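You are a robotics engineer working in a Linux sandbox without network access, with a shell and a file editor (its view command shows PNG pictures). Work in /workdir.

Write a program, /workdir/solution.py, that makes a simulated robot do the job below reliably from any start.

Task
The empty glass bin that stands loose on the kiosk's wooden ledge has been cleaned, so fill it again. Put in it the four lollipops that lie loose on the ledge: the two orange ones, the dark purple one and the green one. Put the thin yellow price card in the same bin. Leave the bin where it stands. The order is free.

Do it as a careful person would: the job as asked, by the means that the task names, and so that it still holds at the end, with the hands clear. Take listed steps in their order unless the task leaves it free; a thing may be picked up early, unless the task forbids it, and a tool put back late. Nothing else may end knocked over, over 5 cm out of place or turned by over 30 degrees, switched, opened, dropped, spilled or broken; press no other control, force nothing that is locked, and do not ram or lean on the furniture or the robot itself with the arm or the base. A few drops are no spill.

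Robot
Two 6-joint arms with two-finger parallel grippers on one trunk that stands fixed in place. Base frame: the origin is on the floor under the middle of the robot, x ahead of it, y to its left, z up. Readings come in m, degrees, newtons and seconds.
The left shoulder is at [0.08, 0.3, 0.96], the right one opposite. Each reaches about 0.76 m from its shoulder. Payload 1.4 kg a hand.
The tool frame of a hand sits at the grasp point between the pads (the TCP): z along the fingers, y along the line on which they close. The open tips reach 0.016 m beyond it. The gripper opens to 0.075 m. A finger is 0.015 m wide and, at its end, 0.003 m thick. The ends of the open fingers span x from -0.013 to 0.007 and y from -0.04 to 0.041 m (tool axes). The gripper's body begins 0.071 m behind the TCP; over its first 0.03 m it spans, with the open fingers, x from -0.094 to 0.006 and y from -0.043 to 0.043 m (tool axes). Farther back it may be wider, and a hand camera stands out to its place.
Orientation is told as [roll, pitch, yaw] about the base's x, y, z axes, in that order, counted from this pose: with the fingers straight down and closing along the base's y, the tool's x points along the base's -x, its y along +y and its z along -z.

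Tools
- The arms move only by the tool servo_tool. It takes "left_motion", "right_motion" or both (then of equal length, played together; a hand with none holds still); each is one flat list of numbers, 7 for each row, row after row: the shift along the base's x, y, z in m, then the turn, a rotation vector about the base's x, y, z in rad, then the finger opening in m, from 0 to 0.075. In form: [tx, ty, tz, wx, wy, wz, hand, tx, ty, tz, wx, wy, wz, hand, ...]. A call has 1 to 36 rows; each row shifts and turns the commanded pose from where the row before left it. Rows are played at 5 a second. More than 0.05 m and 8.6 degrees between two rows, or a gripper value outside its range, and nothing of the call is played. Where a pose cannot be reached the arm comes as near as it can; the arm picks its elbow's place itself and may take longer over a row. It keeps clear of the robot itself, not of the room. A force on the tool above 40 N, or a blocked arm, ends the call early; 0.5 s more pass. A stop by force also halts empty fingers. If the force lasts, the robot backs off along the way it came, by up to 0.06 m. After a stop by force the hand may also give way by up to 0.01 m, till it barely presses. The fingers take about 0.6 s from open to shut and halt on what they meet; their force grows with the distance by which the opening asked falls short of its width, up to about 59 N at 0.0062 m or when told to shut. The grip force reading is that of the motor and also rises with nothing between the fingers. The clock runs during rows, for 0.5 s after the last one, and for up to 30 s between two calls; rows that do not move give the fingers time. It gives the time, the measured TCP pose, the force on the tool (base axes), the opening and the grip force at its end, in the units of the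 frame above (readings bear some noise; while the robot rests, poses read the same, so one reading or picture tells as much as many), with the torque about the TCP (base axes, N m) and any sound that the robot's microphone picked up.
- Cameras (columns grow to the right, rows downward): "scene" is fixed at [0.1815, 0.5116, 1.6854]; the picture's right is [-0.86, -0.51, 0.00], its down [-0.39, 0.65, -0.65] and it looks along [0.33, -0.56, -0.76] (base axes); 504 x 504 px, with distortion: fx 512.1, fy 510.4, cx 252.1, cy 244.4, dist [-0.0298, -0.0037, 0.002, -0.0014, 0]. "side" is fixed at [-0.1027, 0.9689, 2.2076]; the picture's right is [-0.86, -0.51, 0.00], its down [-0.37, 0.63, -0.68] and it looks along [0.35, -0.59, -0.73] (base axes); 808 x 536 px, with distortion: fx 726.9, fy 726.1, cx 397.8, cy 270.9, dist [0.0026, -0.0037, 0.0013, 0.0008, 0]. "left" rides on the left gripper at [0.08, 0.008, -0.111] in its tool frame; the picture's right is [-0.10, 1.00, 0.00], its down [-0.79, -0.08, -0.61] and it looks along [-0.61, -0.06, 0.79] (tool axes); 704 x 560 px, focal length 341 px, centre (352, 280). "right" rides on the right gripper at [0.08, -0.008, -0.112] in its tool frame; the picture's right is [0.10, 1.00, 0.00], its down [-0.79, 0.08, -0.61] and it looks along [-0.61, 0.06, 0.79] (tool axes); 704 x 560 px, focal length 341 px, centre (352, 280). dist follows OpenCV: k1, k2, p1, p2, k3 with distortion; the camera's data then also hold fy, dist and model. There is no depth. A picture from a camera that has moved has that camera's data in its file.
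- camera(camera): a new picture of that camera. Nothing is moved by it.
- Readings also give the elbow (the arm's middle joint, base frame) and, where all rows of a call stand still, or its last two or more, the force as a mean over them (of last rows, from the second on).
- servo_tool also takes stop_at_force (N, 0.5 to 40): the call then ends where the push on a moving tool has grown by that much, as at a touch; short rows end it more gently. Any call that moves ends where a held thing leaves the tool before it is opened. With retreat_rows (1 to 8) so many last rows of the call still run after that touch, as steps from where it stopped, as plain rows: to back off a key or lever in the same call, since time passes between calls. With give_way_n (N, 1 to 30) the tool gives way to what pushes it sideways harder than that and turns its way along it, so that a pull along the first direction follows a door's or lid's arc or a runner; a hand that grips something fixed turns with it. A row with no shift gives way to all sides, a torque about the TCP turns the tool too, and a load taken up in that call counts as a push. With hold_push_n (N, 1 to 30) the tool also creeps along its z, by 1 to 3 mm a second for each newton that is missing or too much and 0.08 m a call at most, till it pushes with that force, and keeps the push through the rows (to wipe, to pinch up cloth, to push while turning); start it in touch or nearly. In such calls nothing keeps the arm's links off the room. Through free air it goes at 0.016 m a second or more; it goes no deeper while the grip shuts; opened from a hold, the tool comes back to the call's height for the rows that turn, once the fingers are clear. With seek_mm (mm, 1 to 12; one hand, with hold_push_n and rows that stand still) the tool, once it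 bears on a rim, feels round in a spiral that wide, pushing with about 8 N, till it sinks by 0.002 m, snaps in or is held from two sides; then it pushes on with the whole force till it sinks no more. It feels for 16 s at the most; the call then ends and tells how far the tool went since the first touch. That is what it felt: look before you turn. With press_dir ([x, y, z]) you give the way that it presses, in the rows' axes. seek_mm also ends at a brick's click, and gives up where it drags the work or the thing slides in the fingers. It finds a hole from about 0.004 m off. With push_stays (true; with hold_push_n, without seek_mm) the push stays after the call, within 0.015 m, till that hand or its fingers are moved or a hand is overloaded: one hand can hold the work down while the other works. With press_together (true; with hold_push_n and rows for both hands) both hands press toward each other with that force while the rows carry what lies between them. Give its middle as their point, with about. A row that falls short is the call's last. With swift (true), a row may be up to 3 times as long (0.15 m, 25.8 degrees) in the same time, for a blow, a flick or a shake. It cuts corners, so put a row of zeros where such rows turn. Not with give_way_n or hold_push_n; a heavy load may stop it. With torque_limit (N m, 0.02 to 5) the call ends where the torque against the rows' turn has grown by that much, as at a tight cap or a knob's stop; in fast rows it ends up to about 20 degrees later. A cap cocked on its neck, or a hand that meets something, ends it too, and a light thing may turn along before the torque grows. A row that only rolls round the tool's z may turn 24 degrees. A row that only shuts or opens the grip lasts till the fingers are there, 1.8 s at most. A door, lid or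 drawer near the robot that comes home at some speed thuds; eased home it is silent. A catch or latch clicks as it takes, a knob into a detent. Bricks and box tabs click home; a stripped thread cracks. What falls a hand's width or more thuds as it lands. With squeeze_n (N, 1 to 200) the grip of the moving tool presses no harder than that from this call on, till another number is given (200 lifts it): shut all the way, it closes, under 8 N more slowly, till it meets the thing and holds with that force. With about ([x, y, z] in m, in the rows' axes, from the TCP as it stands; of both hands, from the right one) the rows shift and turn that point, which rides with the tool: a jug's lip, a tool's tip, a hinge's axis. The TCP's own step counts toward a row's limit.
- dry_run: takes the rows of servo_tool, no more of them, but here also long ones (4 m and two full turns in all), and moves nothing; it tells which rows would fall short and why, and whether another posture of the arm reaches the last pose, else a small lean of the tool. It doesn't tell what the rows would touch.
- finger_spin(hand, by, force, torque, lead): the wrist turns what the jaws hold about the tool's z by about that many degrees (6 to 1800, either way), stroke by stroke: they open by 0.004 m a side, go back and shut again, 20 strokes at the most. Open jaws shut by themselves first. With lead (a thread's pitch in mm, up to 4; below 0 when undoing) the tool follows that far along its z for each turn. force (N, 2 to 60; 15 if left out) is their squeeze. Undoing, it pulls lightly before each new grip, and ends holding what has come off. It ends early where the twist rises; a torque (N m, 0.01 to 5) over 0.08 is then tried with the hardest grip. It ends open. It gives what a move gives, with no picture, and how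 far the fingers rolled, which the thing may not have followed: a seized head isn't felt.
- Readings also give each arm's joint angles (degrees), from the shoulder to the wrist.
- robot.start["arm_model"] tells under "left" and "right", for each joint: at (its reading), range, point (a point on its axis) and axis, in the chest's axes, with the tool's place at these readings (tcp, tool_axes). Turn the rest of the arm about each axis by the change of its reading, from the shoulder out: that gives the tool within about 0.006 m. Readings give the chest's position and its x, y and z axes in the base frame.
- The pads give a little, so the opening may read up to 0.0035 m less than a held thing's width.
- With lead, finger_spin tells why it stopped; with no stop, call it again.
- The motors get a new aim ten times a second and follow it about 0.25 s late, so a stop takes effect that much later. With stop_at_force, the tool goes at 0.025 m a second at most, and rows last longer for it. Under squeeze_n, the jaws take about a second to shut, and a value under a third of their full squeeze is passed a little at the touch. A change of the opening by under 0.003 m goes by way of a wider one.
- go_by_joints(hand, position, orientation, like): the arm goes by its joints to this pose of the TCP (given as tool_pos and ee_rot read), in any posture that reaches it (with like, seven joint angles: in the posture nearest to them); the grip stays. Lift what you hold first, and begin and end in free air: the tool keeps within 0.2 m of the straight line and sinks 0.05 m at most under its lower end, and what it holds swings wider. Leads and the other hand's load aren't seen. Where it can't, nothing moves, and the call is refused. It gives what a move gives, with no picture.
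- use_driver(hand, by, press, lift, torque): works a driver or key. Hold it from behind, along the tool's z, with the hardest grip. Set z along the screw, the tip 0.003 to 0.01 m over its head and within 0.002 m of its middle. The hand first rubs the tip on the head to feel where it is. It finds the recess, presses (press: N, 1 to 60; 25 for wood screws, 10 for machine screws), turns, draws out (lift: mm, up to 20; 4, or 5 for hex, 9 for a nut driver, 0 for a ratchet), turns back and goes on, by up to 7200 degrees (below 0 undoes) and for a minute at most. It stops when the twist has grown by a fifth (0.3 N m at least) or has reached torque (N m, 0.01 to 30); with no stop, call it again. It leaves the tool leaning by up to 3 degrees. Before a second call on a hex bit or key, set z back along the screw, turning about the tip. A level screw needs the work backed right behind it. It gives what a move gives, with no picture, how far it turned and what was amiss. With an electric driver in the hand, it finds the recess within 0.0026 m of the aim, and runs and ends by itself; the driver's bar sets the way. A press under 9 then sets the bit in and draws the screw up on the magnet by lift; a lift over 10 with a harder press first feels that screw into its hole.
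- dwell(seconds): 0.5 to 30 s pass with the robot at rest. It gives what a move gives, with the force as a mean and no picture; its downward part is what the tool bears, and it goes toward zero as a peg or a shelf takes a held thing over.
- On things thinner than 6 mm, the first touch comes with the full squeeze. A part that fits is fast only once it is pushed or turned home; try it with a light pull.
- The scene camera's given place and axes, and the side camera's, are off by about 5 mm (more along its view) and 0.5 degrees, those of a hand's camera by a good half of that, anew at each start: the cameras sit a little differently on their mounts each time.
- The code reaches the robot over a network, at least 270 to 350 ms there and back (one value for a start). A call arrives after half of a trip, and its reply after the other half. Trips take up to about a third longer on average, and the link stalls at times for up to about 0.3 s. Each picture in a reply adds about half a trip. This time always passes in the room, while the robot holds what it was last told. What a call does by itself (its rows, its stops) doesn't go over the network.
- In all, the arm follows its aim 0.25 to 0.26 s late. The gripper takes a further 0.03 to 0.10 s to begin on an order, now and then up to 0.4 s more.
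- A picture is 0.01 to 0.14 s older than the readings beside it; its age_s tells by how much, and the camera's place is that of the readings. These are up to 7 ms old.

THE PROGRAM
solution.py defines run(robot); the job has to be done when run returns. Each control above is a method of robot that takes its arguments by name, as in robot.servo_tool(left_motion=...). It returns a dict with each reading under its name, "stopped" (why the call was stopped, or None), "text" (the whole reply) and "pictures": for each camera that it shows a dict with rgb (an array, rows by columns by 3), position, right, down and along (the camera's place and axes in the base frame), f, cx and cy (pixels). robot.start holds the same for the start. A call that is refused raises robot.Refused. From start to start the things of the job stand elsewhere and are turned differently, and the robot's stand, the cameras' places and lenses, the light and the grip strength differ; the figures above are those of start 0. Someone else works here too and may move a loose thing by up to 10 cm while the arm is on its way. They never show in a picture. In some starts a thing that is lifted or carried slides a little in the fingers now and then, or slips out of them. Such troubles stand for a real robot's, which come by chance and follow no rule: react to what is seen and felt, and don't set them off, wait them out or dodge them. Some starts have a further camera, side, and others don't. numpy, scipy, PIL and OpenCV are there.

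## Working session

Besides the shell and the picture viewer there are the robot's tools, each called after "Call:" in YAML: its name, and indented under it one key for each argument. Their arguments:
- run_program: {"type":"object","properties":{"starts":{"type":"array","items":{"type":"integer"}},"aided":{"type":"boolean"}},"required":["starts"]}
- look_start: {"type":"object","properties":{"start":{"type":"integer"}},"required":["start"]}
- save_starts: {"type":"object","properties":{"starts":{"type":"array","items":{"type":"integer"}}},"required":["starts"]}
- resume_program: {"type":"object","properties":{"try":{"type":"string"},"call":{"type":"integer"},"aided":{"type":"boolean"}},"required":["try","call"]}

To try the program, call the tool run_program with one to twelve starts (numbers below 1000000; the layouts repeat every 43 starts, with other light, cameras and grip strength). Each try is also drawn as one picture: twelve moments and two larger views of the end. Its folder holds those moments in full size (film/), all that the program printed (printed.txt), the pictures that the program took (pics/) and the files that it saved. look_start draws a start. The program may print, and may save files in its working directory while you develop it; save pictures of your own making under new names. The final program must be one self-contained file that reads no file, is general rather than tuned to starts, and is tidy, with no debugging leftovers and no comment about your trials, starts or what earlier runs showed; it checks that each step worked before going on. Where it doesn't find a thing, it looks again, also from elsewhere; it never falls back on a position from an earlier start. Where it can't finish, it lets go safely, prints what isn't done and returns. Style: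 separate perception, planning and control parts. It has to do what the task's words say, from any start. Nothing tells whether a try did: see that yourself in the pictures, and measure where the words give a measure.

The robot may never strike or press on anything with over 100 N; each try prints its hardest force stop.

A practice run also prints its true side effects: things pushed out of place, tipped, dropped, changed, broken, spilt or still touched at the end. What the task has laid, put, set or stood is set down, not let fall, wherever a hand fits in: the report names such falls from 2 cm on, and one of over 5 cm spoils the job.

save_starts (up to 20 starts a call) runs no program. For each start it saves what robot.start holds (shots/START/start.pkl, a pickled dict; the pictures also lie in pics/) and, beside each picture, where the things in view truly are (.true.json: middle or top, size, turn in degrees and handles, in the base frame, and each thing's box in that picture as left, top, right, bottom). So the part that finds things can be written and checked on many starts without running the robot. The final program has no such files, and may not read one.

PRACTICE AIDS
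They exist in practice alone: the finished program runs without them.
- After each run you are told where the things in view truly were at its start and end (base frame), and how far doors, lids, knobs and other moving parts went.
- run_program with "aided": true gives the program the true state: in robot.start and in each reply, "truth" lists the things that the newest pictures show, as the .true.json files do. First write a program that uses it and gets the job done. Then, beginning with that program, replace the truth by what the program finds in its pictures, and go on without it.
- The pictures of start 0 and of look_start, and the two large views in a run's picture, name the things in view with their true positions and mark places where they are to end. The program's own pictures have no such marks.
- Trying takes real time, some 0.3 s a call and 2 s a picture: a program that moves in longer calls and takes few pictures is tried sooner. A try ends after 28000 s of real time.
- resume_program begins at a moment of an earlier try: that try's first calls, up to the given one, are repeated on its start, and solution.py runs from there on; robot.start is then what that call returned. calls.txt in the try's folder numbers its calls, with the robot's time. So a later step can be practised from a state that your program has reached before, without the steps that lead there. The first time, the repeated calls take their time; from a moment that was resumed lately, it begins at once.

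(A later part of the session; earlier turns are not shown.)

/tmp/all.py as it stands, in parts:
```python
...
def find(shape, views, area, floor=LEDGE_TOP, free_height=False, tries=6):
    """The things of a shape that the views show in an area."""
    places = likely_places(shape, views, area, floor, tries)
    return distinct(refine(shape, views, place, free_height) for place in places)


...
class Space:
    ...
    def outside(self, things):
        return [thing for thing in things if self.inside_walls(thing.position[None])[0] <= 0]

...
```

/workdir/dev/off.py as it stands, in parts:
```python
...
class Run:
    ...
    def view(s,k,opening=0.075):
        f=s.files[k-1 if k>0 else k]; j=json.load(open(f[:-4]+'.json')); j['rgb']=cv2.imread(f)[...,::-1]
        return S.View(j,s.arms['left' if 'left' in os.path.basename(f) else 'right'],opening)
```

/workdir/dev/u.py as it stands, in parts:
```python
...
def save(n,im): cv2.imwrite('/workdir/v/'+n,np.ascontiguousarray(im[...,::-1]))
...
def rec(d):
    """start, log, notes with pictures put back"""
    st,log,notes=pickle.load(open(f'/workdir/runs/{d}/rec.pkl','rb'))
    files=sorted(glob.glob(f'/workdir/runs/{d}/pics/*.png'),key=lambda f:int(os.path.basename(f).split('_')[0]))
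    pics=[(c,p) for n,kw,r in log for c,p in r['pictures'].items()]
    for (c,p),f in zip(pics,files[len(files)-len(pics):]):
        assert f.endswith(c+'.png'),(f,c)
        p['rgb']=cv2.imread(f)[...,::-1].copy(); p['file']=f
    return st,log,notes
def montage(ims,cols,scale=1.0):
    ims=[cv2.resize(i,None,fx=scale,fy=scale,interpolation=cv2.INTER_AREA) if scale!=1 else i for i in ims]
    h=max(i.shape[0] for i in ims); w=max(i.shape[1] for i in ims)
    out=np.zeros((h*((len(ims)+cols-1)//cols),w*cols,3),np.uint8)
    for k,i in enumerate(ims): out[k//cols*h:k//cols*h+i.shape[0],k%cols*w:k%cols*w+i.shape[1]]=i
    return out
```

View /workdir/v/m.png

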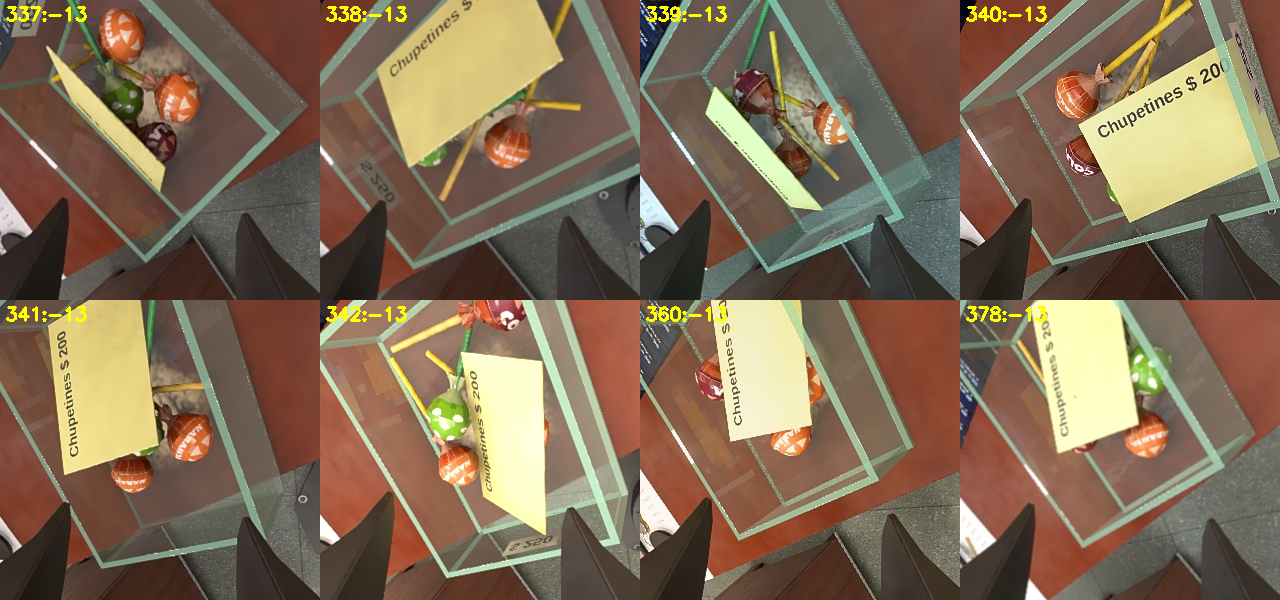

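Call:
run_program:
  starts: [369,370,373,376,377,352,356,366]

```text
start 369: the program ran to its end; ended at 826 s after 360 calls; force stops 0; side effects: none; picture: runs/036_start369/film.png
truly, at the start (base frame, m): price card middle [0.595, -0.235, 0.931], turned -90.0 degrees; $ 250 glass bin top [0.613, -0.018, 0.934], turned 91.0 degrees; lollipop middle [0.615, 0.098, 0.939], turned -30.0 degrees; lollipop middle [0.634, 0.141, 0.939], turned -15.0 degrees; lollipop middle [0.637, -0.161, 0.939], turned 173.0 degrees; dotted lollipop middle [0.704, 0.159, 0.938], turned -3.0 degrees; chocolate wafer middle [0.607, -0.337, 0.941], turned -4.0 degrees; chocolate wafer middle [0.607, -0.337, 0.957], turned -4.0 degrees; taped note middle [0.547, -0.475, 0.878]; key fob middle [0.617, 0.241, 0.936], turned -125.0 degrees; mobile phone middle [0.65, 0.328, 0.935], turned -91.0 degrees; delivery note middle [0.652, 0.269, 0.93]; blue wafer carton middle [0.64, -0.339, 0.964], turned -94.0 degrees; delivery note middle [0.658, 0.276, 0.931]; brass door key middle [0.658, 0.258, 0.932], turned to -0.0 degrees (shut -35.0, open 100.0); steel door key middle [0.66, 0.267, 0.934], turned to 0.0 degrees (shut -35.0, open 100.0)
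truly, at the end (base frame, m): price card middle [0.608, 0.01, 0.956], turned 1.0 degrees; $ 250 glass bin top [0.613, -0.018, 0.934], turned 92.0 degrees; lollipop middle [0.638, -0.018, 0.943], turned 33.0 degrees; lollipop middle [0.635, -0.007, 0.946], turned -2.0 degrees; lollipop middle [0.619, -0.023, 0.955], turned 172.0 degrees; dotted lollipop middle [0.606, -0.052, 0.958], turned -25.0 degrees; wrapped toffee middle [0.606, -0.447, 1.038], turned 75.0 degrees; taped note middle [0.547, -0.475, 0.878]; wrapped mint middle [0.596, 0.492, 1.039], turned 93.0 degrees; wrapped mint middle [0.606, 0.471, 1.021], turned 165.0 degrees; chocolate wafer middle [0.607, -0.337, 0.957], turned -4.0 degrees; wrapped mint middle [0.606, 0.482, 1.032], turned -127.0 degrees; wrapped mint middle [0.596, 0.511, 1.028], turned 89.0 degrees; chocolate wafer middle [0.607, -0.337, 0.941], turned -4.0 degrees; wrapped mint middle [0.596, 0.492, 0.961], turned 93.0 degrees; lollipop middle [0.628, 0.501, 1.114], turned 48.0 degrees
truly, parts that move: brass door key turns from -35 (shut) to 100 (open) degrees: -0 at the start, -0 to -0 on the way, -0 at the end; steel door key turns from -35 (shut) to 100 (open) degrees: 0 at the start, 0 to 0 on the way, 0 at the end
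The lollipops and the card are in the bin.

start 370: the program ran to its end; ended at 931 s after 408 calls; force stops 0; side effects: none; picture: runs/036_start370/film.png
truly, at the start (base frame, m): price card middle [0.59, -0.125, 0.931], turned -96.0 degrees; lollipop middle [0.615, 0.198, 0.939], turned -30.0 degrees; lollipop middle [0.634, 0.241, 0.939], turned -15.0 degrees; lollipop middle [0.657, -0.037, 0.939], turned 13.0 degrees; dotted lollipop middle [0.722, 0.147, 0.939], turned -69.0 degrees; taped note middle [0.547, -0.375, 0.878]; key fob middle [0.617, 0.341, 0.936], turned -125.0 degrees; chocolate wafer middle [0.607, -0.237, 0.957], turned -4.0 degrees; sealed wafer carton middle [0.632, -0.349, 0.958], turned -94.0 degrees; wrapped toffee middle [0.606, -0.347, 1.038], turned 75.0 degrees; blue wafer carton middle [0.64, -0.239, 0.964], turned -94.0 degrees; delivery note middle [0.652, 0.369, 0.93]; brass door key middle [0.658, 0.358, 0.932], turned to -0.0 degrees (shut -35.0, open 100.0); steel door key middle [0.66, 0.367, 0.934], turned to 0.0 degrees (shut -35.0, open 100.0); delivery note middle [0.658, 0.376, 0.931]; wrapped toffee middle [0.615, -0.397, 1.038], turned -41.0 degrees
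truly, at the end (base frame, m): price card middle [0.621, 0.069, 0.961], turned -5.0 degrees; lollipop middle [0.637, 0.079, 0.943], turned 33.0 degrees; lollipop middle [0.617, 0.025, 0.943], turned -15.0 degrees; lollipop middle [0.639, 0.1, 0.945], turned -12.0 degrees; dotted lollipop middle [0.595, 0.047, 0.957], turned -25.0 degrees; taped note middle [0.547, -0.375, 0.878]; wrapped toffee middle [0.604, -0.434, 1.038], turned 56.0 degrees; wrapped toffee middle [0.606, -0.347, 1.038], turned 75.0 degrees; wrapped toffee middle [0.608, -0.42, 1.07], turned -59.0 degrees; wrapped toffee middle [0.609, -0.423, 1.054], turned -46.0 degrees; wrapped toffee middle [0.615, -0.397, 1.038], turned -41.0 degrees; wrapped bonbon middle [0.6, -0.376, 1.166], turned 101.0 degrees; wrapped toffee middle [0.624, -0.405, 1.054], turned 134.0 degrees; wrapped toffee middle [0.626, -0.343, 1.055], turned -20.0 degrees; wrapped toffee middle [0.63, -0.367, 1.052], turned 170.0 degrees; wrapped toffee middle [0.624, -0.453, 1.048], turned 4.0 degrees
truly, parts that move: brass door key turns from -35 (shut) to 100 (open) degrees: -0 at the start, -0 to -0 on the way, -0 at the end; steel door key turns from -35 (shut) to 100 (open) degrees: 0 at the start, 0 to 0 on the way, 0 at the end
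Setback: the card isn't under the fingertips.
The lollipops and the card are in the bin.

start 373: the program ran to its end; ended at 742 s after 310 calls; force stops 0; side effects: none; picture: runs/036_start373/film.png
truly, at the start (base frame, m): price card middle [0.533, -0.163, 0.931], turned -102.0 degrees; $ 250 glass bin top [0.563, 0.002, 0.934], turned -99.0 degrees; lollipop middle [0.565, 0.148, 0.939], turned -30.0 degrees; lollipop middle [0.584, 0.191, 0.939], turned -15.0 degrees; lollipop middle [0.64, -0.127, 0.939], turned -41.0 degrees; dotted lollipop middle [0.661, 0.2, 0.938], turned 0.0 degrees; taped note middle [0.497, -0.425, 0.878]; key fob middle [0.567, 0.291, 0.936], turned -125.0 degrees; chocolate wafer middle [0.557, -0.287, 0.957], turned -4.0 degrees; delivery note middle [0.602, 0.319, 0.93]; blue wafer carton middle [0.59, -0.289, 0.964], turned -94.0 degrees; brass door key middle [0.608, 0.308, 0.932], turned to -0.0 degrees (shut -35.0, open 100.0); delivery note middle [0.608, 0.326, 0.931]; steel door key middle [0.61, 0.317, 0.934], turned to 0.0 degrees (shut -35.0, open 100.0); mobile phone middle [0.6, 0.378, 0.935], turned -91.0 degrees; sealed wafer carton middle [0.582, -0.399, 0.958], turned -94.0 degrees
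truly, at the end (base frame, m): price card middle [0.563, -0.016, 0.963], turned -6.0 degrees; $ 250 glass bin top [0.563, 0.002, 0.934], turned -99.0 degrees; lollipop middle [0.571, 0.0, 0.943], turned 13.0 degrees; lollipop middle [0.612, 0.007, 0.943], turned -65.0 degrees; lollipop middle [0.57, 0.018, 0.946], turned -38.0 degrees; dotted lollipop middle [0.605, -0.006, 0.947], turned 40.0 degrees; wrapped toffee middle [0.556, -0.397, 1.038], turned 75.0 degrees; taped note middle [0.497, -0.425, 0.878]; wrapped toffee middle [0.565, -0.447, 1.038], turned -41.0 degrees; wrapped toffee middle [0.554, -0.484, 1.038], turned 56.0 degrees; wrapped toffee middle [0.558, -0.47, 1.07], turned -59.0 degrees; wrapped toffee middle [0.559, -0.473, 1.054], turned -46.0 degrees; wrapped toffee middle [0.576, -0.393, 1.055], turned -20.0 degrees; wrapped toffee middle [0.58, -0.417, 1.052], turned 170.0 degrees; wrapped toffee middle [0.574, -0.455, 1.054], turned 134.0 degrees; wrapped bonbon middle [0.55, -0.426, 1.166], turned 101.0 degrees
truly, parts that move: brass door key turns from -35 (shut) to 100 (open) degrees: -0 at the start, -0 to -0 on the way, -0 at the end; steel door key turns from -35 (shut) to 100 (open) degrees: 0 at the start, 0 to 0 on the way, 0 at the end
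The lollipops and the card are in the bin.

start 376: the program ran to its end; ended at 705 s after 311 calls; force stops 0; side effects: none; picture: runs/036_start376/film.png
truly, at the start (base frame, m): price card middle [0.495, -0.185, 0.931], turned -90.0 degrees; $ 250 glass bin top [0.52, 0.02, 0.934], turned 89.0 degrees; lollipop middle [0.515, 0.148, 0.939], turned -30.0 degrees; lollipop middle [0.534, 0.191, 0.939], turned -15.0 degrees; lollipop middle [0.577, -0.174, 0.939], turned 107.0 degrees; dotted lollipop middle [0.619, 0.178, 0.939], turned 94.0 degrees; taped note middle [0.447, -0.425, 0.878]; chocolate wafer middle [0.507, -0.287, 0.941], turned -4.0 degrees; key fob middle [0.517, 0.291, 0.936], turned -125.0 degrees; chocolate wafer middle [0.507, -0.287, 0.957], turned -4.0 degrees; delivery note middle [0.552, 0.319, 0.93]; blue wafer carton middle [0.54, -0.289, 0.964], turned -94.0 degrees; brass door key middle [0.558, 0.308, 0.932], turned to -0.0 degrees (shut -35.0, open 100.0); delivery note middle [0.558, 0.326, 0.931]; sealed wafer carton middle [0.532, -0.399, 0.958], turned -94.0 degrees; steel door key middle [0.56, 0.317, 0.934], turned to 0.0 degrees (shut -35.0, open 100.0)
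truly, at the end (base frame, m): price card middle [0.501, 0.022, 0.966], turned -38.0 degrees; $ 250 glass bin top [0.52, 0.02, 0.934], turned 89.0 degrees; lollipop middle [0.523, 0.019, 0.943], turned 21.0 degrees; lollipop middle [0.547, 0.016, 0.943], turned -66.0 degrees; lollipop middle [0.547, -0.013, 0.943], turned -154.0 degrees; dotted lollipop middle [0.508, 0.023, 0.948], turned 137.0 degrees; wrapped toffee middle [0.506, -0.397, 1.038], turned 75.0 degrees; taped note middle [0.447, -0.425, 0.878]; wrapped toffee middle [0.515, -0.447, 1.038], turned -41.0 degrees; wrapped toffee middle [0.526, -0.393, 1.055], turned -20.0 degrees; wrapped toffee middle [0.504, -0.484, 1.038], turned 56.0 degrees; wrapped toffee middle [0.508, -0.47, 1.07], turned -59.0 degrees; wrapped toffee middle [0.509, -0.473, 1.054], turned -46.0 degrees; wrapped toffee middle [0.53, -0.417, 1.052], turned 170.0 degrees; wrapped toffee middle [0.524, -0.455, 1.054], turned 134.0 degrees; wrapped toffee middle [0.537, -0.392, 1.038], turned -108.0 degrees
truly, parts that move: brass door key turns from -35 (shut) to 100 (open) degrees: -0 at the start, -0 to -0 on the way, -0 at the end; steel door key turns from -35 (shut) to 100 (open) degrees: 0 at the start, 0 to 0 on the way, 0 at the end
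The lollipops and the card are in the bin.

start 377: the program ran to its end; ended at 744 s after 319 calls; force stops 0; side effects: none; picture: runs/036_start377/film.png
truly, at the start (base frame, m): price card middle [0.545, -0.135, 0.931], turned -90.0 degrees; $ 250 glass bin top [0.579, 0.066, 0.934], turned 1.0 degrees; lollipop middle [0.565, 0.198, 0.939], turned -30.0 degrees; lollipop middle [0.584, 0.241, 0.939], turned -15.0 degrees; lollipop middle [0.647, -0.103, 0.939], turned 73.0 degrees; dotted lollipop middle [0.654, 0.252, 0.938], turned 2.0 degrees; key fob middle [0.567, 0.341, 0.936], turned -125.0 degrees; taped note middle [0.497, -0.375, 0.878]; delivery note middle [0.602, 0.369, 0.93]; brass door key middle [0.608, 0.358, 0.932], turned to -0.0 degrees (shut -35.0, open 100.0); steel door key middle [0.61, 0.367, 0.934], turned to 0.0 degrees (shut -35.0, open 100.0); delivery note middle [0.608, 0.376, 0.931]; mobile phone middle [0.6, 0.428, 0.935], turned -91.0 degrees; chocolate wafer middle [0.557, -0.237, 0.941], turned -4.0 degrees; chocolate wafer middle [0.557, -0.237, 0.957], turned -4.0 degrees; sealed wafer carton middle [0.582, -0.349, 0.958], turned -94.0 degrees
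truly, at the end (base frame, m): price card middle [0.582, 0.042, 0.957], turned -76.0 degrees; $ 250 glass bin top [0.579, 0.066, 0.934], turned 1.0 degrees; lollipop middle [0.608, 0.066, 0.943], turned -108.0 degrees; lollipop middle [0.591, 0.04, 0.943], turned -46.0 degrees; lollipop middle [0.595, 0.075, 0.96], turned 139.0 degrees; dotted lollipop middle [0.599, 0.075, 0.946], turned -78.0 degrees; taped note middle [0.497, -0.375, 0.878]; wrapped toffee middle [0.556, -0.347, 1.038], turned 75.0 degrees; wrapped toffee middle [0.554, -0.434, 1.038], turned 56.0 degrees; wrapped toffee middle [0.558, -0.42, 1.07], turned -59.0 degrees; wrapped toffee middle [0.559, -0.423, 1.054], turned -46.0 degrees; wrapped toffee middle [0.565, -0.397, 1.038], turned -41.0 degrees; wrapped bonbon middle [0.55, -0.376, 1.166], turned 101.0 degrees; wrapped toffee middle [0.576, -0.343, 1.055], turned -20.0 degrees; wrapped toffee middle [0.574, -0.453, 1.048], turned 4.0 degrees; key fob middle [0.567, 0.341, 0.936], turned -125.0 degrees
truly, parts that move: brass door key turns from -35 (shut) to 100 (open) degrees: -0 at the start, -0 to -0 on the way, -0 at the end; steel door key turns from -35 (shut) to 100 (open) degrees: 0 at the start, 0 to 0 on the way, 0 at the end
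The lollipops and the card are in the bin.

start 352: the program ran to its end; ended at 769 s after 322 calls; force stops 0; side effects: none; picture: runs/036_start352/film.png
truly, at the start (base frame, m): price card middle [0.592, -0.166, 0.931], turned 86.0 degrees; $ 250 glass bin top [0.634, -0.002, 0.934], turned 72.0 degrees; lollipop middle [0.615, 0.148, 0.939], turned -30.0 degrees; lollipop middle [0.634, 0.191, 0.939], turned -15.0 degrees; lollipop middle [0.685, -0.19, 0.939], turned -74.0 degrees; dotted lollipop middle [0.683, 0.232, 0.939], turned 16.0 degrees; taped note middle [0.547, -0.425, 0.878]; chocolate wafer middle [0.607, -0.287, 0.941], turned -4.0 degrees; key fob middle [0.617, 0.291, 0.936], turned -125.0 degrees; chocolate wafer middle [0.607, -0.287, 0.957], turned -4.0 degrees; delivery note middle [0.652, 0.319, 0.93]; blue wafer carton middle [0.64, -0.289, 0.964], turned -94.0 degrees; brass door key middle [0.658, 0.308, 0.932], turned to -0.0 degrees (shut -35.0, open 100.0); delivery note middle [0.658, 0.326, 0.931]; sealed wafer carton middle [0.632, -0.399, 0.958], turned -94.0 degrees; steel door key middle [0.66, 0.317, 0.934], turned to 0.0 degrees (shut -35.0, open 100.0)
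truly, at the end (base frame, m): price card middle [0.639, 0.027, 0.969], turned 162.0 degrees; $ 250 glass bin top [0.634, -0.002, 0.934], turned 71.0 degrees; lollipop middle [0.654, -0.005, 0.943], turned 11.0 degrees; lollipop middle [0.652, 0.008, 0.946], turned -39.0 degrees; lollipop middle [0.685, -0.018, 0.948], turned -88.0 degrees; dotted lollipop middle [0.628, 0.006, 0.948], turned -26.0 degrees; taped note middle [0.547, -0.425, 0.878]; wrapped toffee middle [0.606, -0.397, 1.038], turned 75.0 degrees; wrapped toffee middle [0.604, -0.484, 1.038], turned 56.0 degrees; wrapped toffee middle [0.615, -0.447, 1.038], turned -41.0 degrees; wrapped toffee middle [0.608, -0.47, 1.07], turned -59.0 degrees; wrapped toffee middle [0.609, -0.473, 1.054], turned -46.0 degrees; wrapped toffee middle [0.626, -0.393, 1.055], turned -20.0 degrees; wrapped bonbon middle [0.6, -0.426, 1.166], turned 101.0 degrees; wrapped toffee middle [0.624, -0.455, 1.054], turned 134.0 degrees; wrapped toffee middle [0.63, -0.417, 1.052], turned 170.0 degrees
truly, parts that move: brass door key turns from -35 (shut) to 100 (open) degrees: -0 at the start, -0 to -0 on the way, -0 at the end; steel door key turns from -35 (shut) to 100 (open) degrees: 0 at the start, 0 to 0 on the way, 0 at the end
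The lollipops and the card are in the bin.

start 356: the program ran to its end; ended at 816 s after 345 calls; force stops 0; side effects: none; picture: runs/036_start356/film.png
truly, at the start (base frame, m): price card middle [0.612, -0.146, 0.931], turned 11.0 degrees; $ 250 glass bin top [0.615, 0.065, 0.934], turned -90.0 degrees; lollipop middle [0.615, 0.198, 0.939], turned -30.0 degrees; lollipop middle [0.634, 0.241, 0.939], turned -15.0 degrees; lollipop middle [0.626, -0.04, 0.939], turned 160.0 degrees; dotted lollipop middle [0.726, 0.221, 0.939], turned 96.0 degrees; taped note middle [0.547, -0.375, 0.878]; key fob middle [0.617, 0.341, 0.936], turned -125.0 degrees; chocolate wafer middle [0.607, -0.237, 0.957], turned -4.0 degrees; sealed wafer carton middle [0.632, -0.349, 0.958], turned -94.0 degrees; wrapped toffee middle [0.606, -0.347, 1.038], turned 75.0 degrees; blue wafer carton middle [0.64, -0.239, 0.964], turned -94.0 degrees; delivery note middle [0.652, 0.369, 0.93]; brass door key middle [0.658, 0.358, 0.932], turned to -0.0 degrees (shut -35.0, open 100.0); steel door key middle [0.66, 0.367, 0.934], turned to 0.0 degrees (shut -35.0, open 100.0); delivery note middle [0.658, 0.376, 0.931]
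truly, at the end (base frame, m): price card middle [0.591, 0.071, 0.959], turned 89.0 degrees; $ 250 glass bin top [0.615, 0.065, 0.934], turned -90.0 degrees; lollipop middle [0.64, 0.074, 0.943], turned 30.0 degrees; lollipop middle [0.617, 0.03, 0.943], turned -19.0 degrees; lollipop middle [0.609, 0.093, 0.943], turned -178.0 degrees; dotted lollipop middle [0.627, 0.078, 0.948], turned 124.0 degrees; taped note middle [0.547, -0.375, 0.878]; wrapped toffee middle [0.606, -0.347, 1.038], turned 75.0 degrees; wrapped toffee middle [0.604, -0.434, 1.038], turned 56.0 degrees; wrapped toffee middle [0.608, -0.42, 1.07], turned -59.0 degrees; wrapped toffee middle [0.609, -0.423, 1.054], turned -46.0 degrees; wrapped toffee middle [0.615, -0.397, 1.038], turned -41.0 degrees; wrapped bonbon middle [0.6, -0.376, 1.166], turned 101.0 degrees; wrapped toffee middle [0.624, -0.405, 1.054], turned 134.0 degrees; wrapped toffee middle [0.626, -0.343, 1.055], turned -20.0 degrees; wrapped toffee middle [0.63, -0.367, 1.052], turned 170.0 degrees
truly, parts that move: brass door key turns from -35 (shut) to 100 (open) degrees: -0 at the start, -0 to -0 on the way, -0 at the end; steel door key turns from -35 (shut) to 100 (open) degrees: 0 at the start, 0 to 0 on the way, 0 at the end
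The lollipops and the card are in the bin.

start 366: the program ran to its end; ended at 873 s after 374 calls; force stops 0; side effects: none; picture: runs/036_start366/film.png
truly, at the start (base frame, m): price card middle [0.624, -0.138, 0.931], turned 178.0 degrees; $ 250 glass bin top [0.641, 0.045, 0.934], turned 176.0 degrees; lollipop middle [0.615, 0.198, 0.939], turned -30.0 degrees; lollipop middle [0.634, 0.241, 0.939], turned -15.0 degrees; lollipop middle [0.643, -0.068, 0.939], turned -2.0 degrees; dotted lollipop middle [0.708, 0.211, 0.939], turned 43.0 degrees; taped note middle [0.547, -0.375, 0.878]; key fob middle [0.617, 0.341, 0.936], turned -125.0 degrees; chocolate wafer middle [0.607, -0.237, 0.957], turned -4.0 degrees; sealed wafer carton middle [0.632, -0.349, 0.958], turned -94.0 degrees; wrapped toffee middle [0.606, -0.347, 1.038], turned 75.0 degrees; blue wafer carton middle [0.64, -0.239, 0.964], turned -94.0 degrees; delivery note middle [0.652, 0.369, 0.93]; brass door key middle [0.658, 0.358, 0.932], turned to -0.0 degrees (shut -35.0, open 100.0); steel door key middle [0.66, 0.367, 0.934], turned to 0.0 degrees (shut -35.0, open 100.0); delivery note middle [0.658, 0.376, 0.931]
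truly, at the end (base frame, m): price card middle [0.666, 0.067, 0.958], turned -94.0 degrees; $ 250 glass bin top [0.643, 0.044, 0.934], turned 176.0 degrees; lollipop middle [0.65, 0.011, 0.943], turned -54.0 degrees; lollipop middle [0.674, 0.014, 0.943], turned -73.0 degrees; lollipop middle [0.647, 0.043, 0.943], turned -58.0 degrees; dotted lollipop middle [0.647, 0.006, 0.947], turned -7.0 degrees; taped note middle [0.547, -0.375, 0.878]; wrapped toffee middle [0.606, -0.347, 1.038], turned 75.0 degrees; wrapped toffee middle [0.604, -0.434, 1.038], turned 56.0 degrees; wrapped toffee middle [0.608, -0.42, 1.07], turned -59.0 degrees; wrapped toffee middle [0.609, -0.423, 1.054], turned -46.0 degrees; wrapped toffee middle [0.615, -0.397, 1.038], turned -41.0 degrees; wrapped bonbon middle [0.6, -0.376, 1.166], turned 101.0 degrees; wrapped toffee middle [0.624, -0.405, 1.054], turned 134.0 degrees; wrapped toffee middle [0.626, -0.343, 1.055], turned -20.0 degrees; wrapped toffee middle [0.63, -0.367, 1.052], turned 170.0 degrees
truly, parts that move: brass door key turns from -35 (shut) to 100 (open) degrees: -0 at the start, -0 to -0 on the way, -0 at the end; steel door key turns from -35 (shut) to 100 (open) degrees: 0 at the start, 0 to 0 on the way, 0 at the end
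The lollipops and the card are in the bin.
```

```bash
cd /workdir/dev && python - <<'E'
from u import *
ims=[]
for n in (369,370,373,376,377,352,356,366):
    d=f'036_start{n}'
    files=sorted([f for f in glob.glob(f'/workdir/runs/{d}/pics/*.png') if not os.path.basename(f).startswith('000')],key=lambda f:int(os.path.basename(f).split('_')[0]))
    im=cv2.imread(files[-13])[...,::-1][0:380,142:562].copy()
    cv2.putText(im,str(n),(5,20),0,0.7,(255,255,0),2); ims.append(im)
save('m.png',montage(ims,4,0.85))
E
cat ../runs/036_start370/printed.txt; ls ../runs/036_start370/film
```

```text
Setback: the card isn't under the fingertips.
The lollipops and the card are in the bin.
00_0s.png
01_37s.png
02_60s.png
03_96s.png
04_151s.png
05_208s.png
06_302s.png
07_379s.png
08_530s.png
09_732s.png
10_822s.png
11_931s.png
```

View /workdir/v/m.png

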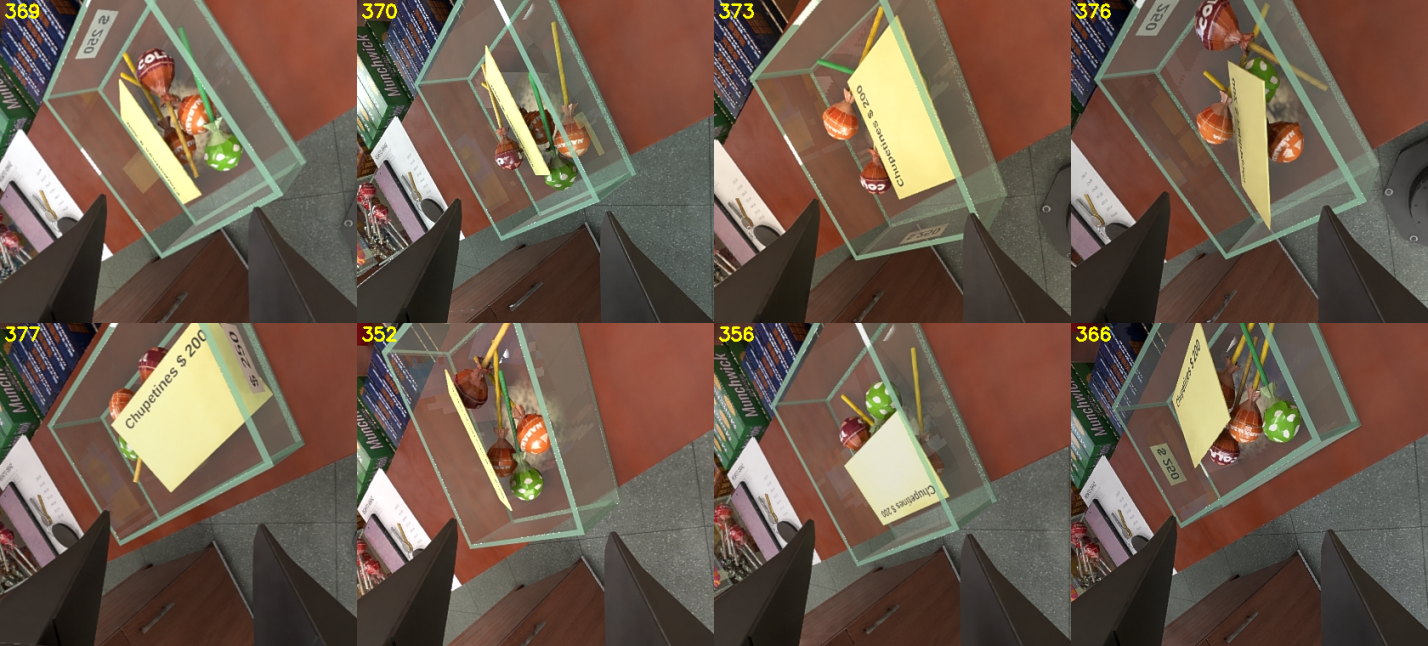

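View /workdir/runs/036_start370/film.png

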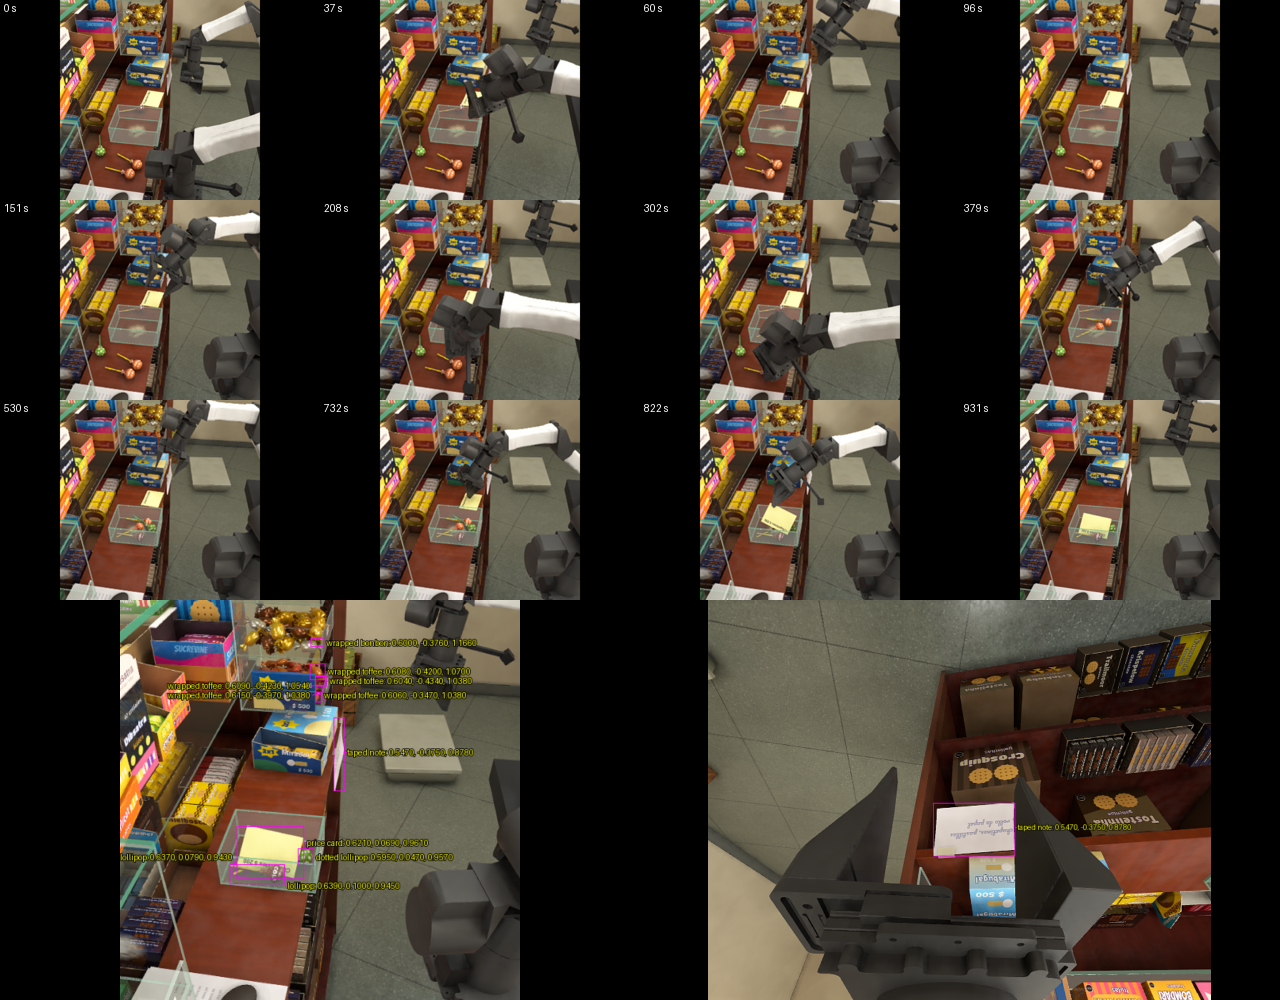

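```bash
cd /workdir/dev && OMP_NUM_THREADS=1 python - <<'E'
from off import *
for d in ('035_start341','035_start360','036_start370'):
    r=Run(d); n=len(r.files); out=[]
    for k in range(n-45,n-13):
        v=r.view(k)
        c=r.space.outside(S.find(S.CARD,[v],np.array([[r.ledge.front-0.003,r.ledge.right_end],[r.ledge.front+0.19,r.ledge.right_end+0.3]]),tries=3))
        if c: out.append('%d:(%d,%d,%d)'%(k,*(1e3*c[0].place[:2]),np.degrees(c[0].place[3])%180))
    print(d,n,' '.join(out),flush=True)
E
```

```text
035_start341 90 55:(500,-186,90) 56:(499,-186,90) 64:(561,-155,105) 65:(561,-154,105) 69:(560,-158,105) 70:(562,-158,105) 71:(559,-154,105) 72:(563,-156,105) 73:(474,-157,104) 74:(472,-155,105)
035_start360 91 53:(536,-183,90) 54:(536,-183,90) 62:(625,-186,90) 63:(624,-186,90) 64:(623,-185,90) 67:(624,-188,89) 68:(626,-189,89) 69:(625,-188,89) 70:(628,-186,90) 71:(514,-160,87) 72:(512,-158,87) 73:(515,-159,87) 74:(510,-161,87) 75:(508,-159,87)
036_start370 95 55:(586,-117,83) 56:(584,-117,83) 64:(675,-98,83) 65:(675,-97,83) 66:(674,-97,84) 69:(675,-100,83) 70:(676,-101,83) 71:(674,-99,83) 72:(678,-99,83) 73:(589,-102,84) 74:(587,-99,84) 75:(590,-100,83) 76:(563,-104,84) 77:(560,-101,84)
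```

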